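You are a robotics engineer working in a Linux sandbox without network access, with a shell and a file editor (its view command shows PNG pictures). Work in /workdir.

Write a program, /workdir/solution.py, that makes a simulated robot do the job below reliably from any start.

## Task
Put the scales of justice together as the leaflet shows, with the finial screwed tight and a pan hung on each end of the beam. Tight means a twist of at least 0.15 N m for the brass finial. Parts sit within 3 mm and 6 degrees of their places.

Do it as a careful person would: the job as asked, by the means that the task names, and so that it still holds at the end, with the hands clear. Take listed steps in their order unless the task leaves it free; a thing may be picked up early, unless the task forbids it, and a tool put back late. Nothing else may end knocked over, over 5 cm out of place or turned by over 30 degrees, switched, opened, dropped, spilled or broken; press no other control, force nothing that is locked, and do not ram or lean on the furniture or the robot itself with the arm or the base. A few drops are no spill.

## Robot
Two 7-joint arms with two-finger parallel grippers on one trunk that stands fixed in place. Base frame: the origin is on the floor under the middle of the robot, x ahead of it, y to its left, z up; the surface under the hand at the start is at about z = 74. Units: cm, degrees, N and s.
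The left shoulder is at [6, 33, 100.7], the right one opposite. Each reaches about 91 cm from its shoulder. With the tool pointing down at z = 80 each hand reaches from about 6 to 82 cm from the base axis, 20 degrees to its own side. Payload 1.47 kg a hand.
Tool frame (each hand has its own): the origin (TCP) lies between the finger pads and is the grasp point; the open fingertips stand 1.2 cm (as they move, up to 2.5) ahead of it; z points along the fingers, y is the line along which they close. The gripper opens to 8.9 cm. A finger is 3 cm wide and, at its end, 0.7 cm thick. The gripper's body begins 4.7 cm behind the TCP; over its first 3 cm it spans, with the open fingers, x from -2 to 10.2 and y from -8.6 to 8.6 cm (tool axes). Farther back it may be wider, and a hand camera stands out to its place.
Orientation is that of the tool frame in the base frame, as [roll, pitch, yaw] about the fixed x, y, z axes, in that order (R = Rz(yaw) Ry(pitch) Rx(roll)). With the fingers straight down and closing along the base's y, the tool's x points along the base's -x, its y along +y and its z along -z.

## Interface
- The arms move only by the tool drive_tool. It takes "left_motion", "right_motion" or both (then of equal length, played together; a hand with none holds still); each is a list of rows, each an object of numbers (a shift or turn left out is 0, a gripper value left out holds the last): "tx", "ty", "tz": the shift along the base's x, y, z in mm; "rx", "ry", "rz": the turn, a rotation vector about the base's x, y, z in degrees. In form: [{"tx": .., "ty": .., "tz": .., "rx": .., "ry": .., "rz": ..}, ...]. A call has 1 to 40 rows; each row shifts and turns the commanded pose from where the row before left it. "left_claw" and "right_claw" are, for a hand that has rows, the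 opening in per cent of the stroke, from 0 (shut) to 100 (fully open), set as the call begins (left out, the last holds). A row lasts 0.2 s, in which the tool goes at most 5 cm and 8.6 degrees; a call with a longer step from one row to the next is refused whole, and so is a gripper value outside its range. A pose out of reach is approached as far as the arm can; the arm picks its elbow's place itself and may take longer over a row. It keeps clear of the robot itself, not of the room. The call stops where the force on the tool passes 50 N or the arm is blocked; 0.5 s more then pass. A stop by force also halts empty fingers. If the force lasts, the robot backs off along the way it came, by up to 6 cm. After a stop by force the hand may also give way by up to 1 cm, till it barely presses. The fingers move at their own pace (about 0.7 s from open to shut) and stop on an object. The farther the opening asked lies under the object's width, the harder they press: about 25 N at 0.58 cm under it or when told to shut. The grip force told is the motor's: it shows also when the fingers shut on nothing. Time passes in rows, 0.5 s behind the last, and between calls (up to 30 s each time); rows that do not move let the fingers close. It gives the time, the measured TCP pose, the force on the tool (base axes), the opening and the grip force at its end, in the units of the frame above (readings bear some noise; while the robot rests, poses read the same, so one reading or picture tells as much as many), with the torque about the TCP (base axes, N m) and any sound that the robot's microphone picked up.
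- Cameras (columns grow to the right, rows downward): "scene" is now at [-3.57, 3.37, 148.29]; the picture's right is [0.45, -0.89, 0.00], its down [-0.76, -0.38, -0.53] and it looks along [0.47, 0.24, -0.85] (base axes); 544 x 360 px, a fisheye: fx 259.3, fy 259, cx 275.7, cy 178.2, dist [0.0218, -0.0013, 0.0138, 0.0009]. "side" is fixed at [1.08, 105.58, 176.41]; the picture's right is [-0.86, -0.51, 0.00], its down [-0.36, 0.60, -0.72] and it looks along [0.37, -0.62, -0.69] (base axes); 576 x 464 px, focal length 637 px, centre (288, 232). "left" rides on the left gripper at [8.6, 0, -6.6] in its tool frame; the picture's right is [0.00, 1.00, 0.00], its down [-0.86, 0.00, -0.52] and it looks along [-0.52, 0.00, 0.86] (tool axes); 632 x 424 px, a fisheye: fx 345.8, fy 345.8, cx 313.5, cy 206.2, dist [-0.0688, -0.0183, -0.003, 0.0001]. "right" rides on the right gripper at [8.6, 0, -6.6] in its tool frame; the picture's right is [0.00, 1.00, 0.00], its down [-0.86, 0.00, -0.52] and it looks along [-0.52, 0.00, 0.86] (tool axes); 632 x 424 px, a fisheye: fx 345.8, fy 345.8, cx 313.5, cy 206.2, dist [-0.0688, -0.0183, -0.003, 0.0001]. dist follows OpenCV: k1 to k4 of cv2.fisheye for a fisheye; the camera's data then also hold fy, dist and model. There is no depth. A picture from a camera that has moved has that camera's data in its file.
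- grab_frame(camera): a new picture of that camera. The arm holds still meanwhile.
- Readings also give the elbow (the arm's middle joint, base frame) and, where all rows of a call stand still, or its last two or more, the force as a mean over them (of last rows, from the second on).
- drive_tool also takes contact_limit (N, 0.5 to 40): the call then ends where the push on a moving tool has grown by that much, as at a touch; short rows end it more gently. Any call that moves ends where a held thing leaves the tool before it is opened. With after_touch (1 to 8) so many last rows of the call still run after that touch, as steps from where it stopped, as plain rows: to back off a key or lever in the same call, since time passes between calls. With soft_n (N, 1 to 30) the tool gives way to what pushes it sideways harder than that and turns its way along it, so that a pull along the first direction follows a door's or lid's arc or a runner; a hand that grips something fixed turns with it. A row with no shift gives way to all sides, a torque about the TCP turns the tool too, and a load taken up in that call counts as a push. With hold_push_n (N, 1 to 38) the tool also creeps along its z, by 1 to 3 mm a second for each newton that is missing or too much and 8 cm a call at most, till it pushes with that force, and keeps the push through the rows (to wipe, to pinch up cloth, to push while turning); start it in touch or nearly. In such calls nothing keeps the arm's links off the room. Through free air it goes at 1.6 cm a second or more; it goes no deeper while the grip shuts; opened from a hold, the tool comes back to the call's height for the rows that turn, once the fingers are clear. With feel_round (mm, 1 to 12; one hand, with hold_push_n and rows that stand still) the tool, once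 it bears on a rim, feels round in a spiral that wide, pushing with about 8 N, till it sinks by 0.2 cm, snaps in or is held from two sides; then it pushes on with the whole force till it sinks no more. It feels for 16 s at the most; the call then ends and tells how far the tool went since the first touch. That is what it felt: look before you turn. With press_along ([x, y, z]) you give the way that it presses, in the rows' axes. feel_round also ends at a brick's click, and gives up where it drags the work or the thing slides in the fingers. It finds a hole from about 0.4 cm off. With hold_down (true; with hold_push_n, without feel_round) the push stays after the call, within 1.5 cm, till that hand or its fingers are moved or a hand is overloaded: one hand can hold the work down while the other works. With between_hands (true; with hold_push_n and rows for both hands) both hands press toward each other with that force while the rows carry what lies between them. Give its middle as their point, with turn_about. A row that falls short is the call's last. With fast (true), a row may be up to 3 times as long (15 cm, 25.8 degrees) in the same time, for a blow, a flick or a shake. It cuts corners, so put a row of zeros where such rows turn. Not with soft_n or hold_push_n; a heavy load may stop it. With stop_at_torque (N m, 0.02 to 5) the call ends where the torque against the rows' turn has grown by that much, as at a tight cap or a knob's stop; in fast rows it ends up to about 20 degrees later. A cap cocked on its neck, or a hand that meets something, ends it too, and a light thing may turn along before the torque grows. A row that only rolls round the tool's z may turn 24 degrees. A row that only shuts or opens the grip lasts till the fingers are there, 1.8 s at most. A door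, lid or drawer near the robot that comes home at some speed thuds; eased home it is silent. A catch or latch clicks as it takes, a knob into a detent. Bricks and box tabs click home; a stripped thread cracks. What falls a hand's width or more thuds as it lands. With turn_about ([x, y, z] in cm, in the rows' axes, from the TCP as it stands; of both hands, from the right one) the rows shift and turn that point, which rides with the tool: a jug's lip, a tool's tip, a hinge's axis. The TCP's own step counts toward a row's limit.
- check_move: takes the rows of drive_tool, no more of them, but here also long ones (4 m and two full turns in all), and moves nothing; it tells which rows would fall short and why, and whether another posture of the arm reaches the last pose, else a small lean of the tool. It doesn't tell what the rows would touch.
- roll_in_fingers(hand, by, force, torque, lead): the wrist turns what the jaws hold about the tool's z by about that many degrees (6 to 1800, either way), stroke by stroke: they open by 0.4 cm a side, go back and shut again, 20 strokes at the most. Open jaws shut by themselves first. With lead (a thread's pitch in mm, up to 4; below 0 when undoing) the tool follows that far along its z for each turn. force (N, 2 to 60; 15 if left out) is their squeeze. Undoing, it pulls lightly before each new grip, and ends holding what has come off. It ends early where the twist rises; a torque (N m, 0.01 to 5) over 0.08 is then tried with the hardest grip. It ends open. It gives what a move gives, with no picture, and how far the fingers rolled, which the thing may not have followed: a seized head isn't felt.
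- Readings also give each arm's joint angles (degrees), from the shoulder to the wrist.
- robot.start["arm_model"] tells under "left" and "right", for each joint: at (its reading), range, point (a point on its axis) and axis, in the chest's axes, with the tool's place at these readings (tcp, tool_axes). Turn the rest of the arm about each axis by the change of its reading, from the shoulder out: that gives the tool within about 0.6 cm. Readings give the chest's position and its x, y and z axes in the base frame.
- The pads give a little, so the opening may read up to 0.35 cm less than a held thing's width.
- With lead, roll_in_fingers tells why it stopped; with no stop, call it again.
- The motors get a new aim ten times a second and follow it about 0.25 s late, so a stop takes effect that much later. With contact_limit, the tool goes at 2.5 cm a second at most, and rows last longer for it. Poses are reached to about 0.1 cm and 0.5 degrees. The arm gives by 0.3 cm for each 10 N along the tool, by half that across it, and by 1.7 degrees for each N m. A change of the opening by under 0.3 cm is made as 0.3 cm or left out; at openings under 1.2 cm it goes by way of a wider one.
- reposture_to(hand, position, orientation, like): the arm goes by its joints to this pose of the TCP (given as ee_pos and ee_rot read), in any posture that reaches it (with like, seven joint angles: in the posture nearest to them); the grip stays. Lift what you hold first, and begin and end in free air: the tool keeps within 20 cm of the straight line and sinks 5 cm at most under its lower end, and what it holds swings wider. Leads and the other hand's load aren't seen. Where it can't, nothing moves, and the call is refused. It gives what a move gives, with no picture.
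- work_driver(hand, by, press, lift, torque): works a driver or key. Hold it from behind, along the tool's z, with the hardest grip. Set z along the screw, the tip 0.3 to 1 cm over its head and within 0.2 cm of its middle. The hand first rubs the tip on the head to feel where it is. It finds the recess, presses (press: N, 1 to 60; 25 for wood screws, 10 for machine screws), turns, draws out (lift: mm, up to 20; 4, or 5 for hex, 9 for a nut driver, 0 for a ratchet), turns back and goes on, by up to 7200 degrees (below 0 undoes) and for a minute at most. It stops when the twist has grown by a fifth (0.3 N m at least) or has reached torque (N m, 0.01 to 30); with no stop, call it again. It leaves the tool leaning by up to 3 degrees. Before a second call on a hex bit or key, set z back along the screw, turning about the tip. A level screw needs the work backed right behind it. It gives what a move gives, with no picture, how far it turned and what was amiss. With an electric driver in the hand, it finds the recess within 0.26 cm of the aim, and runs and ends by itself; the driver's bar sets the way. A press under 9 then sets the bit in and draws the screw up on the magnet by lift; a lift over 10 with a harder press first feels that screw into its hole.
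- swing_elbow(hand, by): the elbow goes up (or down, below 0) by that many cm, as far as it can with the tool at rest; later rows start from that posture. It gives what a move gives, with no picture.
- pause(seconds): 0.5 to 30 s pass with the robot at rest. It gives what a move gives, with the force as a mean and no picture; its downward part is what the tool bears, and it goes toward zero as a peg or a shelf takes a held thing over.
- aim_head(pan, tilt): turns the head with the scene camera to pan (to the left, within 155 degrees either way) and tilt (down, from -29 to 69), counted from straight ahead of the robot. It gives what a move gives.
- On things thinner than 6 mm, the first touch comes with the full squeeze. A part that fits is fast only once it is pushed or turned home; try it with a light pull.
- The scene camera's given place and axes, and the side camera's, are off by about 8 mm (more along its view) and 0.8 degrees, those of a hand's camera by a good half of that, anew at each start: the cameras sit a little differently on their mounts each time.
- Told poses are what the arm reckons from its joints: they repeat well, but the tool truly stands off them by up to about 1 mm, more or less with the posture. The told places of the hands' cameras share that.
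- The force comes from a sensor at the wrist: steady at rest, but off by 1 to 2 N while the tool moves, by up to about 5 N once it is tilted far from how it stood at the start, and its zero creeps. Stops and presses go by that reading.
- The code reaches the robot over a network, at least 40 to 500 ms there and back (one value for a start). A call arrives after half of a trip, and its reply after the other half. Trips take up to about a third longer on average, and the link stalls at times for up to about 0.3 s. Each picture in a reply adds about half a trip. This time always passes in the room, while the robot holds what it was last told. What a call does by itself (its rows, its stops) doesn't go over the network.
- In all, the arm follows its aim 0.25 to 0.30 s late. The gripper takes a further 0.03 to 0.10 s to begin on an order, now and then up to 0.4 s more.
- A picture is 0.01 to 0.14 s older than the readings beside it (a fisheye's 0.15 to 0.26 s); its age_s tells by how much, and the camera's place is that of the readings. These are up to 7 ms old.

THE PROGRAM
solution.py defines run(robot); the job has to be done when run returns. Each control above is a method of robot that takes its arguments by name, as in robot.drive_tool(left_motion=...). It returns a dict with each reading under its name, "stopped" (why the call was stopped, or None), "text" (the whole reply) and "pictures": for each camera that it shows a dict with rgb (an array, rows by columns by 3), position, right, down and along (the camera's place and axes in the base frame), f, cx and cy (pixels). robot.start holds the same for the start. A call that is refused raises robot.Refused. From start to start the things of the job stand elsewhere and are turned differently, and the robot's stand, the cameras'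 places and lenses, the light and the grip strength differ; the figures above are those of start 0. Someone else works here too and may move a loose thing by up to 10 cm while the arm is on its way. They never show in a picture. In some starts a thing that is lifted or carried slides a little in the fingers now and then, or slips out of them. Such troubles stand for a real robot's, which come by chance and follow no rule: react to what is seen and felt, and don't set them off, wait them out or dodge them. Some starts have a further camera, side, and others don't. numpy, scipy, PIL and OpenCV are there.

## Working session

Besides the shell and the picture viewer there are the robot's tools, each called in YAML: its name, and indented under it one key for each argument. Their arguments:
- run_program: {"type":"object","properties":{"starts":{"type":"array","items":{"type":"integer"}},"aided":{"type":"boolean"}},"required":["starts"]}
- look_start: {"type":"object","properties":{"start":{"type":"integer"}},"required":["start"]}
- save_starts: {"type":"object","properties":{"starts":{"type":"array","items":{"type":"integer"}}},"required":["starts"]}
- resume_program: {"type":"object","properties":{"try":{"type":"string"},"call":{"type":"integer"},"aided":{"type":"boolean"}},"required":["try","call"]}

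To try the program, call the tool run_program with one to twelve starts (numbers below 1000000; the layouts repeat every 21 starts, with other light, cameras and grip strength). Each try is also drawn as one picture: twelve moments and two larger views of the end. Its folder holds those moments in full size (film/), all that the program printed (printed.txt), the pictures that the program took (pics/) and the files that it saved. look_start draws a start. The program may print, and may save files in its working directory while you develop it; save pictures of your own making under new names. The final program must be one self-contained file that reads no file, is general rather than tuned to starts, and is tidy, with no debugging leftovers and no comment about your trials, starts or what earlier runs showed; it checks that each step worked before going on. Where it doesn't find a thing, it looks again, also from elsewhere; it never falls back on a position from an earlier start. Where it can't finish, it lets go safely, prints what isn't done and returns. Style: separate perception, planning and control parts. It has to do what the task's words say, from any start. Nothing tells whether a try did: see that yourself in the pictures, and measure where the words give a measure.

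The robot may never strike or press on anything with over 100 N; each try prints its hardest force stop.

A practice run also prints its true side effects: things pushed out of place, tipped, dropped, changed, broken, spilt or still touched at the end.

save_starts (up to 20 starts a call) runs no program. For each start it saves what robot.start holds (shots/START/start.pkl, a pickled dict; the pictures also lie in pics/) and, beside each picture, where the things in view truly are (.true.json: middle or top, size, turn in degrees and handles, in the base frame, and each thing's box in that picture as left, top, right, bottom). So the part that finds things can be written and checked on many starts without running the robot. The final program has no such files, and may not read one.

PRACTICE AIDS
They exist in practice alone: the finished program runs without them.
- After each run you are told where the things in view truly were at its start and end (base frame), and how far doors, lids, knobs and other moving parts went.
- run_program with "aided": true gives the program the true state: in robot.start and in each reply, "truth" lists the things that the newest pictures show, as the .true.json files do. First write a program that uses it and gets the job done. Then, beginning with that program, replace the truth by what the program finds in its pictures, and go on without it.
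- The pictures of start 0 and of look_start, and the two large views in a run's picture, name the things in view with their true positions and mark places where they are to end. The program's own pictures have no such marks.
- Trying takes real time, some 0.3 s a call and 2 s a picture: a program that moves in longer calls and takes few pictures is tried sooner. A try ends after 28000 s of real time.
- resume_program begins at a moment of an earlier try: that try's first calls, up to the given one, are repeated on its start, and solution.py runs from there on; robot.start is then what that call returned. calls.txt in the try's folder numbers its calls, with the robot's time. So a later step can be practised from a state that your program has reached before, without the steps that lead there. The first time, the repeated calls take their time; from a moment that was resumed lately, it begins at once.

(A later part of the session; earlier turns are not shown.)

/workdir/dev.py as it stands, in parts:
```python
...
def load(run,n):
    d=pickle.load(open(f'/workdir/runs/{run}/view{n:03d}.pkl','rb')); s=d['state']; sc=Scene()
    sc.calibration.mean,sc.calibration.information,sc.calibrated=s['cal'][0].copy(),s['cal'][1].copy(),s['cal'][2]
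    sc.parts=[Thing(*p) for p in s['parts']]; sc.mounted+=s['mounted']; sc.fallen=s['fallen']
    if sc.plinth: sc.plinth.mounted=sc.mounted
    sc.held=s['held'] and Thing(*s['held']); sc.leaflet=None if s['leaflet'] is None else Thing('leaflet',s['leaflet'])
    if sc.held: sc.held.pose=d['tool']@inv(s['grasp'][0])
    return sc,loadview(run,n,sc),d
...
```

```bash
cd /workdir && sed -n 225,372p runs/047_start33/out.txt | cut -c1-210
```

```text
  _fitted (0.7s) plinth False [67.37 26.15 73.98] yaw 8.0 lean 0.0 fit 0.75 rise 0.00
  _fitted (0.4s) pan False [71.85 15.83 73.98] yaw 32.3 lean 0.0 fit 0.92 rise 0.00
  survey (9.3s) plinth [67.37 26.15 73.98] yaw 8.0 lean 0.0; pan [71.85 15.83 73.98] yaw 32.3 lean 0.0; leaflet [86.    8.5  73.98] yaw 9.0 lean 0.0 cal [-0.13 -0.09 -0.7  -0.   -0.    0.    0.01  0.61 -0.11  0
  choose (0.7s) pan cost 6.9 left w2.20 tool [71.39 16.07 84.37] tilt 12 -> seat [75.81 27.18 81.43] yaw 7.0 lean 0.0
  route (0.1s) to [ 44. -52. 108.]: 46
   #151 t=504 drive {'right_motion': 18} -> p[43.99, -51.98, 108.04] r[-179.9, -0.1, 0.2] F[0.1, 0.2, -0.2] T0.0 w8.88 J[-66, -13, 35, 110, 8, 81, -34] 
   #152 t=506 repos {'hand': 'right', 'position': [44.0, -52.0, 108.0]} -> p[44.0, -51.98, 107.99] r[180.0, -0.1, -0.2] F[-0.1, 0.0, 0.0] T0.0 w8.88 J[-25, -11, -1, 110, 0, 81, -26] 
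   #153 t=508 drive {'left_motion': 1, 'left_claw': 40.4} -> p[44.02, 52.0, 108.04] r[-180.0, -0.2, -0.2] F[0.3, 0.2, 0.5] T0.02 w3.63 J[-27, -11, 0, 110, 0, 81, -27] 
  route (0.1s) to [69.92 16.84 92.19]: 45
   #154 t=512 drive {'left_motion': 17} -> p[69.93, 16.83, 92.13] r[-180.0, -11.8, -27.5] F[0.0, 0.3, 0.6] T0.02 w3.63 J[1, 32, 16, 86, -7, 52, -10] 
  view 34 call 156
  _fitted (0.2s) pan False [71.8  15.8  73.98] yaw 31.5 lean 0.0 fit 0.86 rise 0.00
   #157 t=514 drive {'left_motion': 1} -> p[70.04, 16.72, 91.22] r[-180.0, -11.9, -28.3] F[0.2, 0.4, 0.7] T0.01 w3.63 J[1, 32, 16, 86, -7, 51, -11] 
   #158 t=519 drive {'left_motion': 17, 'contact_limit': 6.0} -> p[71.34, 16.01, 84.28] r[-180.0, -11.9, -28.3] F[0.1, 0.4, 0.6] T0.01 w3.63 J[3, 40, 14, 86, -9, 44, -10] 
   #159 t=520 drive {'left_motion': 1, 'left_claw': 0.0} -> p[71.33, 16.01, 84.3] r[-180.0, -11.9, -28.3] F[0.1, 0.2, 0.9] T0.01 w2.04 J[3, 40, 14, 86, -9, 44, -10] 
  route (3.3s) to [77.05 33.74 94.42]: 52
   #160 t=524 drive {'left_motion': 16} -> p[71.35, 16.01, 98.26] r[-180.0, -11.8, -28.3] F[0.1, 0.4, 0.1] T0.01 w0.00 J[3, 33, 16, 73, -6, 63, -11] left joints allow a turn about the tool's z of: [180.0, -200.
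the pan has left the fingers
   #161 t=526 drive {'left_motion': 1, 'left_claw': 100.0} -> p[71.37, 16.01, 98.28] r[-180.0, -11.9, -28.3] F[0.1, 0.4, 0.5] T0.01 w8.88 J[3, 33, 16, 73, -6, 63, -11] 
  route (0.0s) to [ 58.  40. 103.]: 29
   #162 t=529 drive {'left_motion': 11} -> p[57.95, 40.02, 102.94] r[180.0, -34.8, 0.2] F[0.0, 0.2, 0.5] T0.02 w8.88 J[-14, -12, 6, 134, 14, 24, -19] 
  view 35 call 164
  route (0.1s) to [ 58.  24. 103.]: 38
   #165 t=534 drive {'left_motion': 16} -> p[57.97, 24.05, 102.97] r[-179.9, -14.9, 89.8] F[0.0, 0.5, 0.4] T0.01 w8.88 J[0, 13, 19, 91, -19, 82, 112] 
  view 36 call 167
  route (0.2s) to [ 58.  32. 103.]: 58
   #168 t=542 drive {'left_motion': 27} -> p[58.0, 32.0, 103.01] r[-179.9, -14.8, -90.0] F[0.1, 0.5, 0.7] T0.02 w8.88 J[-33, 10, 31, 97, 10, 75, -96] 
  view 37 call 170
  route (0.0s) to [ 44.  52. 108.]: 26
   #171 t=547 drive {'left_motion': 15} -> p[43.95, 52.0, 107.99] r[-179.9, -0.1, -0.1] F[0.4, 0.5, 0.6] T0.01 w8.88 J[-44, -11, 16, 110, 3, 81, -29] 
   #172 t=548 repos {'hand': 'left', 'position': [44.0, 52.0, 108.0]} -> p[43.97, 51.97, 108.0] r[-179.9, 0.0, -0.2] F[0.1, 0.3, 0.6] T0.01 w8.88 J[-27, -11, 0, 110, 0, 81, -27] 
  route (0.1s) to [ 58.  -8. 103.]: 44
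   #173 t=552 drive {'right_motion': 17} -> p[57.94, -7.95, 102.94] r[-180.0, -35.0, 0.1] F[-0.1, -0.7, 0.0] T0.08 w8.88 J[-1, 0, 30, 119, -30, 34, 51] 
  view 38 call 175
  route (0.0s) to [ 58.  -6. 103.]: 19
   #176 t=557 drive {'right_motion': 12} -> p[57.99, -6.0, 102.96] r[180.0, -12.0, -69.9] F[0.0, -0.2, -0.2] T0.0 w8.88 J[14, 26, 25, 74, -22, 86, 110] 
  view 39 call 178
  route (0.1s) to [ 58.  -6. 103.]: 56
   #179 t=565 drive {'right_motion': 27} -> p[58.02, -6.03, 103.02] r[180.0, -15.3, 109.8] F[-0.2, -0.1, -0.1] T-0.01 w8.88 J[-24, 36, 66, 80, -18, 79, -71] 
  view 40 call 181
  _fitted (1.1s) plinth False [67.36 26.14 73.98] yaw 7.9 lean 0.0 fit 0.74 rise 0.00
  _fitted (1.7s) pan False [77.09 19.68 77.48] yaw -160.1 lean 106.6 fit 0.78 rise -0.00
  survey (9.0s) plinth [67.36 26.14 73.98] yaw 7.9 lean 0.0; pan [77.09 19.68 77.48] yaw -160.1 lean 106.6; leaflet [86.    8.5  73.98] yaw 9.0 lean 0.0 cal [-0.13 -0.09 -0.7  -0.   -0.    0.    0.01  0.61 -0.1
  choose (0.1s) None
  drag (11.4s) None
  workable (0.5s) [64.36 26.14 73.98] yaw 7.9 lean 0.0 True
  drag (1.3s) plinth cost 6.0 left w2.45 tool [67.36 26.14 91.67] tilt 0 -> table [64.36 26.14 73.98] yaw 7.9 lean 0.0
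  route (0.1s) to [ 44. -52. 108.]: 46
   #182 t=589 drive {'right_motion': 18} -> p[43.96, -52.04, 108.05] r[-179.8, 0.1, -0.1] F[0.0, 0.0, -0.3] T0.01 w8.88 J[-65, -13, 34, 109, 7, 82, -33] 
   #183 t=591 repos {'hand': 'right', 'position': [44.0, -52.0, 108.0]} -> p[43.99, -52.0, 108.03] r[180.0, 0.2, -0.1] F[-0.2, -0.3, 0.3] T0.01 w8.88 J[-26, -10, -1, 109, 0, 81, -26] 
   #184 t=592 drive {'left_motion': 1, 'left_claw': 43.3} -> p[44.01, 51.98, 108.01] r[-179.9, -0.1, -0.1] F[0.3, 0.5, 0.7] T0.02 w3.84 J[-27, -11, 0, 110, 0, 81, -27] 
  route (0.2s) to [67.36 26.14 99.67]: 35
   #185 t=596 drive {'left_motion': 13} -> p[67.36, 26.09, 99.71] r[-180.0, 0.0, 7.8] F[-0.1, 0.6, 0.4] T0.03 w3.84 J[-2, 30, 12, 72, -6, 79, 18] 
  view 41 call 187
  _fitted (0.1s) plinth False [67.29 26.14 73.98] yaw 7.7 lean 0.0 fit 0.75 rise 0.00
   #188 t=598 drive {'left_motion': 1} -> p[67.26, 26.2, 98.77] r[179.9, -0.1, 7.9] F[0.3, 0.6, 0.7] T0.02 w3.84 J[-2, 30, 12, 74, -6, 77, 18] 
   #189 t=602 drive {'left_motion': 17, 'contact_limit': 6.0} -> p[67.27, 26.21, 91.63] r[179.9, 0.0, 7.9] F[0.2, 0.6, 0.8] T0.01 w3.84 J[-2, 32, 12, 83, -7, 66, 18] 
   #190 t=603 drive {'left_motion': 1, 'left_claw': 0.0} -> p[67.29, 26.11, 91.68] r[179.8, -0.1, 7.8] F[1.1, -1.6, 0.8] T0.0 w2.49 J[-2, 31, 12, 83, -7, 66, 18] 
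   #191 t=606 drive {'left_motion': 8} -> p[64.51, 26.11, 93.31] r[179.9, -0.2, 8.2] F[3.3, 0.4, -8.5] T0.0 w2.31 J[-3, 25, 12, 90, -6, 65, 18] 
   #192 t=607 drive {'left_motion': 1} -> p[64.98, 26.08, 93.12] r[179.6, -1.4, 8.2] F[7.9, -0.5, 5.3] T-0.01 w2.31 J[-3, 25, 12, 91, -6, 64, 18] 
   #193 t=609 drive {'left_motion': 1, 'left_claw': 43.3} -> p[64.97, 26.08, 93.21] r[179.6, -1.4, 8.2] F[0.4, 0.4, 0.7] T0.0 w3.84 J[-3, 25, 12, 91, -6, 64, 18] 
   #194 t=612 drive {'left_motion': 11} -> p[64.14, 26.17, 99.59] r[179.7, 0.1, 8.2] F[0.2, 0.5, 0.7] T0.02 w3.84 J[-3, 22, 12, 83, -4, 75, 18] 
  view 42 call 196
  _fitted (0.7s) plinth False [65.98 26.31 73.98] yaw 8.0 lean 0.0 fit 0.34 rise -0.00
   #197 t=615 drive {'left_motion': 1, 'left_claw': 100.0} -> p[64.14, 26.18, 99.57] r[179.8, 0.2, 8.2] F[0.0, 0.4, 0.7] T0.01 w8.88 J[-3, 23, 12, 83, -4, 75, 18] 
  route (0.1s) to [ 58.  40. 103.]: 18
   #198 t=617 drive {'left_motion': 8} -> p[57.93, 40.05, 103.05] r[-179.7, -35.0, -0.3] F[0.1, 0.3, 0.8] T-0.01 w8.88 J[-14, -12, 5, 134, 14, 24, -19] 
  view 43 call 200
  route (0.1s) to [ 58.  24. 103.]: 38
   #201 t=623 drive {'left_motion': 16} -> p[58.04, 23.97, 103.03] r[-179.9, -15.1, 90.0] F[0.0, 0.6, 0.7] T0.01 w8.88 J[0, 14, 19, 90, -19, 82, 112] 
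  view 44 call 203
  route (0.1s) to [ 58.  32. 103.]: 58
   #204 t=631 drive {'left_motion': 27} -> p[57.97, 31.97, 102.96] r[-179.7, -15.1, -90.3] F[0.1, 0.5, 0.8] T0.02 w8.88 J[-33, 10, 30, 98, 11, 75, -96] 
  view 45 call 206
  route (0.1s) to [ 44.  52. 108.]: 26
   #207 t=636 drive {'left_motion': 15} -> p[44.03, 51.93, 108.04] r[180.0, 0.0, 0.2] F[0.8, 0.2, 0.7] T0.02 w8.88 J[-44, -11, 16, 110, 3, 81, -29] 
   #208 t=637 repos {'hand': 'left', 'position': [44.0, 52.0, 108.0]} -> p[43.97, 52.03, 107.97] r[-179.9, 0.0, 0.1] F[0.2, 0.4, 1.0] T0.02 w8.88 J[-31, -11, 4, 110, 1, 81, -27] 
  route (0.1s) to [ 58.  -8. 103.]: 44
   #209 t=641 drive {'right_motion': 17} -> p[58.0, -7.98, 103.06] r[179.9, -35.0, -0.1] F[-0.4, -0.8, -0.2] T0.07 w8.88 J[-1, 0, 31, 119, -30, 34, 51] 
  view 46 call 211
  route (0.0s) to [ 58.  -6. 103.]: 19
   #212 t=646 drive {'right_motion': 12} -> p[57.95, -6.01, 102.96] r[179.9, -12.1, -70.0] F[-0.1, -0.5, -0.2] T0.02 w8.88 J[12, 27, 29, 74, -24, 86, 111] 
  view 47 call 214
  route (0.3s) to [ 58.  -6. 103.]: 56
   #215 t=654 drive {'right_motion': 27} -> p[58.02, -6.01, 103.05] r[179.9, -14.9, 110.0] F[0.0, 0.2, 0.1] T0.0 w8.88 J[-24, 37, 67, 80, -19, 79, -71] 
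  view 48 call 217
  _fitted (0.6s) plinth False [66.08 26.3  73.98] yaw 26.3 lean 0.0 fit 0.72 rise 0.00
  _fitted (0.9s) pan False [77.14 19.7  77.48] yaw -161.6 lean 106.6 fit 0.87 rise -0.00
  survey (10.1s) plinth [66.08 26.3  73.98] yaw 26.3 lean 0.0; pan [77.14 19.7  77.48] yaw -161.6 lean 106.6; leaflet [86.    8.5  73.98] yaw 9.0 lean 0.0 cal [-0.13 -0.09 -0.7  -0.   -0.    0.    0.01  0.61 -0
  workable (0.4s) [66.08 26.3  73.98] yaw 26.3 lean 0.0 True
  route (0.1s) to [ 44. -52. 108.]: 46
   #218 t=666 drive {'right_motion': 18} -> p[43.96, -51.96, 107.98] r[-179.9, -0.1, 0.0] F[-0.1, 0.2, -0.1] T0.0 w8.88 J[-66, -13, 35, 110, 8, 81, -33] 
   #219 t=668 repos {'hand': 'right', 'position': [44.0, -52.0, 108.0]} -> p[44.01, -51.99, 108.04] r[179.8, -0.1, 0.0] F[-0.3, 0.1, -0.1] T0.01 w8.88 J[-26, -11, 0, 110, 0, 81, -26] 
   #220 t=669 drive {'left_motion': 1, 'left_claw': 43.3} -> p[44.01, 51.98, 108.0] r[-179.9, 0.0, 0.1] F[0.3, 0.7, 0.9] T0.03 w3.81 J[-31, -10, 4, 110, 1, 81, -27] 
  route (0.1s) to [66.08 26.3  95.37]: 36
   #221 t=673 drive {'left_motion': 14} -> p[66.05, 26.36, 95.37] r[-179.9, 0.1, 0.0] F[0.0, 0.4, 0.7] T0.04 w3.81 J[-4, 28, 13, 83, -6, 71, 10] 
  view 49 call 223
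  _fitted (0.1s) plinth False [66.02 26.33 73.98] yaw 25.9 lean 0.0 fit 0.71 rise 0.05
  deviation (0.1s) beam [ 0.02  0.01 -0.01] yaw -0.0 lean 0.3 fit 0.77
  _fitted (0.1s) plinth False [66.02 26.33 73.98] yaw 25.9 lean 0.0 fit 0.71 rise 0.05
   #224 t=676 drive {'left_motion': 1} -> p[66.06, 26.35, 95.19] r[-179.9, 0.1, 0.0] F[0.0, 0.5, 1.0] T0.03 w3.81 J[-4, 28, 13, 83, -6, 70, 10] 
   #225 t=678 drive {'left_motion': 8, 'contact_limit': 6.0} -> p[66.0, 26.32, 92.3] r[-179.9, 0.1, 0.1] F[0.2, 0.7, 0.9] T0.02 w3.81 J[-4, 29, 13, 86, -7, 66, 10] 
   #226 t=692 roll_ {'hand': 'left', 'by': 1800, 'force': 15, 'torque': 0.2, 'lead': 0.8} -> p[66.03, 26.27, 92.32] r[180.0, 0.1, -38.9] F[-0.1, 0.7, 0.9] T0.03 w3.69 J[-8, 29, 18, 86, -10, 66, -27] fingers rol
   #227 t=694 drive {'left_motion': 1, 'left_claw': 0.0} -> p[66.03, 26.27, 92.32] r[180.0, 0.1, -38.8] F[0.2, 0.6, 0.8] T0.1 w2.31 J[-8, 29, 18, 86, -10, 66, -26] 
   #228 t=695 drive {'left_motion': 20, 'stop_at_torque': 0.2} -> p[66.03, 26.27, 92.32] r[180.0, 0.1, -38.7] F[-0.2, 0.5, 1.1] T0.07 w2.31 J[-8, 29, 18, 86, -10, 66, -26] left joints allow a turn about the too
   #229 t=696 drive {'left_motion': 1, 'left_claw': 43.3} -> p[66.03, 26.27, 92.32] r[180.0, 0.1, -38.7] F[0.0, 0.6, 0.9] T0.03 w3.84 J[-8, 29, 18, 86, -10, 66, -26] 
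   #230 t=699 drive {'left_motion': 10} -> p[65.97, 26.23, 100.35] r[-180.0, 0.1, -38.8] F[0.1, 0.4, 0.7] T0.04 w3.87 J[-7, 27, 19, 76, -9, 78, -27] 
  view 50 call 232
  _fitted (0.3s) plinth False [66.06 26.33 73.98] yaw 25.9 lean 0.0 fit 0.76 rise 0.02
  deviation (0.1s) beam [0.02 0.01 0.01] yaw 0.0 lean 0.4 fit 0.88
  _fitted (0.2s) plinth False [66.05 26.33 73.98] yaw 25.8 lean 0.0 fit 0.76 rise 0.01
  deviation (0.1s) finial [-0.01  0.01 -0.04] yaw 0.0 lean 0.2 fit 0.72
the finial is home and bears a twist of over 0.15 N m
  choose (0.1s) None
  drag (21.4s) None
  workable (1.1s) [66.05 26.33 73.98] yaw 0.8 lean 0.0 True
  drag (3.6s) plinth cost 6.0 left w2.45 tool [66.05 26.33 91.67] tilt 0 -> table [66.05 26.33 73.98] yaw 0.8 lean 0.0
  route (0.1s) to [66.05 26.33 99.67]: 13
   #233 t=723 drive {'left_motion': 7} -> p[66.07, 26.34, 99.6] r[179.9, 0.2, -4.2] F[0.3, 0.7, 1.1] T0.04 w3.84 J[-3, 27, 13, 76, -6, 77, 6] 
  view 51 call 235
  _fitted (0.3s) plinth False [66.05 26.33 73.98] yaw 25.7 lean 0.0 fit 0.74 rise 0.00
   #236 t=726 drive {'left_motion': 1} -> p[66.0, 26.33, 98.68] r[179.9, 0.1, -4.2] F[0.2, 0.6, 1.1] T0.02 w3.87 J[-4, 27, 13, 78, -6, 76, 6] 
   #237 t=730 drive {'left_motion': 17, 'contact_limit': 6.0} -> p[66.03, 26.35, 91.58] r[179.9, 0.2, -4.3] F[0.0, 0.8, 1.2] T0.02 w3.84 J[-4, 29, 13, 87, -6, 65, 6] 
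   #238 t=731 drive {'left_motion': 1, 'left_claw': 0.0} -> p[66.03, 26.28, 91.62] r[179.8, 0.1, -4.3] F[0.4, -1.1, 1.2] T0.09 w2.43 J[-4, 29, 13, 87, -6, 65, 6] 
   #239 t=733 drive {'left_motion': 8} -> p[65.99, 26.36, 92.64] r[179.9, 0.2, -29.1] F[-1.0, 0.0, -9.6] T0.13 w2.31 J[-6, 29, 16, 86, -8, 67, -18] 
   #240 t=734 drive {'left_motion': 1} -> p[66.05, 26.31, 92.68] r[-179.8, -0.4, -29.0] F[-7.8, 1.0, 4.4] T0.09 w2.31 J[-6, 28, 16, 86, -8, 66, -18] 
   #241 t=736 drive {'left_motion': 1, 'left_claw': 43.3} -> p[66.16, 26.36, 92.71] r[-179.8, -0.3, -29.0] F[0.0, 0.9, 1.1] T0.02 w3.84 J[-6, 29, 16, 86, -8, 66, -18] 
   #242 t=739 drive {'left_motion': 10} -> p[66.08, 26.31, 99.98] r[-179.8, -0.3, -29.5] F[0.0, 0.5, 1.1] T0.02 w3.84 J[-6, 27, 16, 77, -8, 77, -19] 
  view 52 call 244
  _fitted (0.5s) plinth False [65.93 26.43 73.98] yaw -1.1 lean 0.0 fit 0.43 rise -0.00
  route (0.0s) to [65.93 26.43 95.37]: 5
   #245 t=743 drive {'left_motion': 6} -> p[65.83, 26.44, 95.41] r[-179.9, 0.2, 0.0] F[0.2, 0.9, 1.1] T0.03 w3.84 J[-3, 27, 12, 83, -6, 70, 10] 
  view 53 call 247
  _fitted (0.3s) plinth False [65.97 26.4  73.98] yaw -1.6 lean 0.0 fit 0.42 rise 0.06
  deviation (0.1s) beam False fit 0.31
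   #248 t=746 drive {'left_motion': 1} -> p[65.96, 26.35, 95.21] r[-179.9, 0.1, -0.1] F[0.2, 0.9, 1.3] T0.03 w3.84 J[-2, 27, 12, 83, -6, 70, 10] 
   #249 t=748 drive {'left_motion': 8, 'contact_limit': 6.0} -> p[65.94, 26.38, 92.38] r[-179.9, 0.2, -0.1] F[0.2, 0.7, 1.2] T0.04 w3.84 J[-2, 28, 11, 86, -6, 66, 10] 
   #250 t=762 roll_ {'hand': 'left', 'by': 1800, 'force': 15, 'torque': 0.2, 'lead': 0.8} -> p[65.99, 26.39, 92.37] r[179.8, 0.1, 16.0] F[0.0, 0.8, 1.2] T0.02 w3.75 J[0, 28, 8, 86, -4, 66, 25] fingers rolled: 4
   #251 t=764 drive {'left_motion': 1, 'left_claw': 0.0} -> p[65.99, 26.39, 92.37] r[179.8, 0.1, 16.0] F[0.3, 0.8, 1.2] T0.03 w2.31 J[0, 28, 8, 86, -4, 66, 25] 
   #252 t=765 drive {'left_motion': 20, 'stop_at_torque': 0.2} -> p[65.99, 26.39, 92.37] r[179.8, 0.1, 16.0] F[0.0, 0.5, 1.1] T0.03 w2.31 J[0, 28, 8, 86, -4, 66, 25] left joints allow a turn about the tool's z 
   #253 t=766 drive {'left_motion': 1, 'left_claw': 43.3} -> p[65.99, 26.39, 92.37] r[179.8, 0.1, 16.0] F[0.1, 0.7, 1.1] T0.02 w3.84 J[0, 28, 8, 86, -4, 66, 25] 
   #254 t=769 drive {'left_motion': 11} -> p[66.01, 26.39, 100.38] r[179.8, 0.1, 16.0] F[0.0, 0.6, 1.2] T0.02 w3.84 J[0, 26, 8, 76, -3, 78, 24] 
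  view 54 call 256
  _fitted (0.3s) plinth False [65.98 26.42 73.98] yaw -2.3 lean 0.0 fit 0.41 rise 0.07
  deviation (0.2s) beam False fit 0.24
  deviation (0.1s) finial [-0.01 -0.01  0.05] yaw 0.0 lean 0.1 fit 0.74
the finial is home and bears a twist of over 0.15 N m
  choose (9.9s) pan cost 14.7 left w2.20 tool [76.11 28.57 77.07] tilt 33 -> table [62.    0.   73.98] yaw 90.0 lean 0.0
```

```bash
cd /workdir && cat > t.py <<'E'
from dev import *
run='047_start33'
ims=[]
for n in (75,54,52,42):
    sc,v,d=load(run,n)
    ims.append(v.rgb)
    print(n,d['truth'])
im=np.vstack([np.hstack(ims[:2]),np.hstack(ims[2:])])
cv2.imwrite('v/a.png',im[:,:,::-1])
E
python t.py | cut -c1-900; sed -n 130,212p src/b_shapes.py
```

```text
75 [{'name': 'marble plinth', 'centre': [66.0, 26.4, 82.2], 'size': [13.6, 9.0, 16.4], 'yaw': -10.0, 'tilt': 0, 'foot_top_z': [74.0, 90.4]}, {'name': 'reeded column', 'centre': [66.0, 26.5, 82.5], 'size': [4.0, 4.0, 11.0], 'yaw': -123.0, 'tilt': 0, 'foot_top_z': [77.0, 88.0]}, {'name': 'balance beam', 'centre': [66.0, 26.4, 89.2], 'size': [18.3, 2.0, 2.5], 'yaw': -11.0, 'tilt': 0, 'foot_top_z': [88.0, 90.5]}, {'name': 'hanging pan', 'centre': [57.6, 28.0, 85.8], 'size': [6.8, 6.9, 8.6], 'yaw': -9.0, 'tilt': 0, 'foot_top_z': [81.5, 90.1]}, {'name': 'hanging pan', 'centre': [76.7, 23.7, 76.2], 'size': [6.8, 6.9, 8.6], 'yaw': -162.0, 'tilt': 106, 'foot_top_z': [70.4, 82.0]}, {'name': 'brass finial', 'centre': [66.0, 26.4, 90.9], 'size': [2.5, 2.5, 3.8], 'yaw': 130.0, 'tilt': 0, 'foot_top_z': [89.0, 92.8]}, {'name': 'leaflet', 'centre': [95.4, 10.0, 87.3], 'size': [42.0, 19.3, 26.5], 'yaw': 
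54 [{'name': 'marble plinth', 'centre': [66.0, 26.4, 82.2], 'size': [13.6, 9.0, 16.4], 'yaw': -10.0, 'tilt': 0, 'foot_top_z': [74.0, 90.4]}, {'name': 'reeded column', 'centre': [66.0, 26.4, 82.5], 'size': [4.0, 4.0, 11.0], 'yaw': -123.0, 'tilt': 0, 'foot_top_z': [77.0, 88.0]}, {'name': 'balance beam', 'centre': [66.0, 26.4, 89.2], 'size': [18.3, 2.0, 2.5], 'yaw': -11.0, 'tilt': 0, 'foot_top_z': [88.0, 90.5]}, {'name': 'hanging pan', 'centre': [57.6, 28.0, 85.8], 'size': [6.8, 6.9, 8.6], 'yaw': -10.0, 'tilt': 0, 'foot_top_z': [81.5, 90.1]}, {'name': 'hanging pan', 'centre': [76.7, 23.7, 76.2], 'size': [6.8, 6.9, 8.6], 'yaw': -162.0, 'tilt': 106, 'foot_top_z': [70.4, 82.0]}, {'name': 'brass finial', 'centre': [66.0, 26.4, 90.9], 'size': [2.5, 2.5, 3.8], 'yaw': 129.0, 'tilt': 0, 'foot_top_z': [89.0, 92.8]}, {'name': 'leaflet', 'centre': [95.4, 10.0, 87.3], 'size': [42.0, 19.3, 26.5], 'yaw':
52 [{'name': 'marble plinth', 'centre': [66.0, 26.4, 82.2], 'size': [13.6, 9.0, 16.4], 'yaw': -10.0, 'tilt': 0, 'foot_top_z': [74.0, 90.4]}, {'name': 'reeded column', 'centre': [66.0, 26.4, 82.5], 'size': [4.0, 4.0, 11.0], 'yaw': -123.0, 'tilt': 0, 'foot_top_z': [77.0, 88.0]}, {'name': 'balance beam', 'centre': [66.0, 26.4, 89.2], 'size': [18.3, 2.0, 2.5], 'yaw': -11.0, 'tilt': 0, 'foot_top_z': [88.0, 90.5]}, {'name': 'hanging pan', 'centre': [57.6, 28.0, 85.8], 'size': [6.8, 6.9, 8.6], 'yaw': -10.0, 'tilt': 0, 'foot_top_z': [81.5, 90.1]}, {'name': 'hanging pan', 'centre': [76.7, 23.7, 76.2], 'size': [6.8, 6.9, 8.6], 'yaw': -162.0, 'tilt': 106, 'foot_top_z': [70.4, 82.0]}, {'name': 'brass finial', 'centre': [66.0, 26.4, 90.9], 'size': [2.5, 2.5, 3.8], 'yaw': 130.0, 'tilt': 0, 'foot_top_z': [89.0, 92.8]}, {'name': 'leaflet', 'centre': [95.4, 10.0, 87.3], 'size': [42.0, 19.3, 26.5], 'yaw':
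42 [{'name': 'marble plinth', 'centre': [66.0, 26.3, 82.2], 'size': [13.6, 9.0, 16.4], 'yaw': 26.0, 'tilt': 0, 'foot_top_z': [74.0, 90.4]}, {'name': 'reeded column', 'centre': [66.1, 26.4, 82.5], 'size': [4.0, 4.0, 11.0], 'yaw': -87.0, 'tilt': 0, 'foot_top_z': [77.0, 88.0]}, {'name': 'balance beam', 'centre': [66.1, 26.3, 89.2], 'size': [18.3, 2.0, 2.5], 'yaw': 25.0, 'tilt': 0, 'foot_top_z': [88.0, 90.5]}, {'name': 'hanging pan', 'centre': [58.4, 22.7, 85.8], 'size': [6.8, 6.9, 8.6], 'yaw': 29.0, 'tilt': 0, 'foot_top_z': [81.5, 90.1]}, {'name': 'hanging pan', 'centre': [76.7, 23.7, 76.2], 'size': [6.8, 6.9, 8.6], 'yaw': -162.0, 'tilt': 106, 'foot_top_z': [70.4, 82.0]}, {'name': 'brass finial', 'centre': [66.0, 26.3, 90.9], 'size': [2.5, 2.5, 3.8], 'yaw': 166.0, 'tilt': 0, 'foot_top_z': [89.0, 92.8]}, {'name': 'leaflet', 'centre': [95.4, 10.0, 87.3], 'size': [42.0, 19.3, 26.5], 'yaw': -81
        return joined([solid.contour(eye) for solid in self.solids] + self.holes)

    def hides(self, eye, points):
        """Which points the shape covers, seen from the eye."""
        hidden = np.zeros(len(points), bool)
        for solid in self.solids:
            rate = (points - eye) @ solid.normals.T
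            rate[np.abs(rate) < 1e-9] = 1e-9
            crossing = (solid.offsets - 0.01 - solid.normals @ eye) / rate
            enter = np.where(rate < 0, crossing, 0).max(1)
            leave = np.where(rate > 0, crossing, 1).min(1)
            hidden |= enter < np.minimum(leave, 1)
        return hidden


def beam_half(side):
    x = side * PIN_SPAN
    arm = side * np.array([(1.45, -0.65), (8.3, -0.38), (8.3, 0.38), (1.45, 0.65)])
    return [Prism(arm, 0.04, BEAM_HEIGHT - 0.04, (20, 0, 0)),
            drum(0.04, BEAM_HEIGHT - 0.04, 0.61, 0.61, 2, (20, 20), x),
            drum(BEAM_HEIGHT - 0.04, 2.1, 0.2, 0.2, 5, x=x),
            drum(2.1, PIN_TOP, 0.2, 0.08, 1, (0, 4), x)]


LEAFLET_WIDTH, LEAFLET_DEPTH, LEAFLET_HEIGHT = 42.2, 15.0, 26.5

SHAPES = {
    "plinth": Shape([Prism(rectangle(13.57, 8.93), 0, 1.95, (36, 24, 4)),
                     Prism(rectangle(8.94, 5.94), 1.95, STEP_TOP - 0.03, (24, 16, 1)),
                     Prism(rectangle(1.0, 0.49), STEP_TOP - 0.03, ROD_TOP, (4, 2, 36)),
                     drum(ROD_TOP, STUD_TOP, 0.225, 0.225, 6, (0, 10))], spacing=0.7),
    "column": Shape([drum(0, 0.53, 1.97, 1.97, 1, (48, 48)),
                     drum(0.53, 1.2, 1.97, 1.27, 2),
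                     drum(1.2, 8.9, 1.275, 1.275, 24),
                     drum(8.9, 9.5, 1.15, 1.15, 1),
                     drum(9.5, 10.43, 1.15, 1.645, 2),
                     drum(10.43, COLUMN_HEIGHT, 1.645, 1.645, 2, (48, 48))],
                    [round_hole(0.57, COLUMN_HEIGHT, 20), round_hole(0.57, 0, 20)], spacing=0.6),
    "beam": Shape([Prism(rectangle(2.92, 1.95), 0.02, BEAM_HEIGHT - 0.02, (10, 7, 2))] + beam_half(1) + beam_half(-1),
                  [slot_hole(1.02, 0.52, BEAM_HEIGHT - 0.02), slot_hole(1.02, 0.52, 0.02)], spacing=0.45),
    "finial": Shape([drum(0, FINIAL_DRUM, FINIAL_RADIUS, FINIAL_RADIUS, 10, (40, 40)),
                     drum(FINIAL_DRUM, 2.05, FINIAL_RADIUS, 0.55, 2),
                     drum(2.05, 2.74, 0.55, 0.9, 3),
                     drum(2.74, 3.4, 0.9, 0.51, 3, (30, 0)),
                     drum(3.4, FINIAL_HEIGHT, 0.51, 0.05, 2)],
                    [round_hole(0.26, 0, 10)], spacing=0.5),
    "pan": Shape([drum(0, 0.84, 2.4, 3.4, 0, (0, 80)),
                  drum(BOSS_BOTTOM, BOSS_TOP, 1.09, 1.09, 4, (36, 36))]
                 + [Cone((0, side * 3.23, 0.84), (0, side * 1.09, 7.9), 0.118, 0.118, 20) for side in (1, -1)],
                 [round_hole(0.29, BOSS_TOP, 14)], spacing=0.5),
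    # The leaflet leans on a stand behind its lower edge, which lies along y.
    "leaflet": Shape([Prism([(0, 0), (LEAFLET_DEPTH + 4, 0), (LEAFLET_DEPTH + 0.5, LEAFLET_HEIGHT),
                             (LEAFLET_DEPTH, LEAFLET_HEIGHT)], -LEAFLET_WIDTH / 2, LEAFLET_WIDTH / 2,
                            frame=turn(X, 90))], spacing=2.5),
}
ROUND = ("column", "finial")


def symmetries(kind):
    """The turns about its own axis that leave a part as it is."""
    return turn(Z, np.arange(0, 360, 15 if kind in ROUND else 180))


def resting(kind, attitude):
    """The pose of a part that lies in this attitude on the plane z = 0, its middle over the origin."""
    shape = SHAPES[kind]
    return shift(*-apply(attitude, shape.middle)[:2], -apply(attitude, shape.corners)[:, 2].min()) @ attitude


# How each part can rest on the table, with the headings that look different.
RESTS = {
    "plinth": [(np.eye(4), range(0, 180, 10))],
    "column": [(np.eye(4), [0]), (turn(Y, 91.8), range(0, 360, 12)), (turn(Y, 180), [0])],
    "beam": [(np.eye(4), range(0, 180, 5)), (turn(X, 90), range(0, 360, 6)), (turn(X, 121), range(0, 360, 6))],
    "finial": [(turn(Y, 90), range(0, 360, 15)), (np.eye(4), [0])],
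    "pan": [(np.eye(4), range(0, 180, 10))]
    + [(turn(Y, 106.6) @ turn(Z, roll), range(0, 360, 15)) for roll in (0, 45, 90, 135)],
}

FINGER_HALF_WIDTH = 1.55
FULL_OPENING = 8.9
CAMERA_BOX = ((3.0, 10.5), (-2.3, 2.3), (-11.5, -5.2))
```

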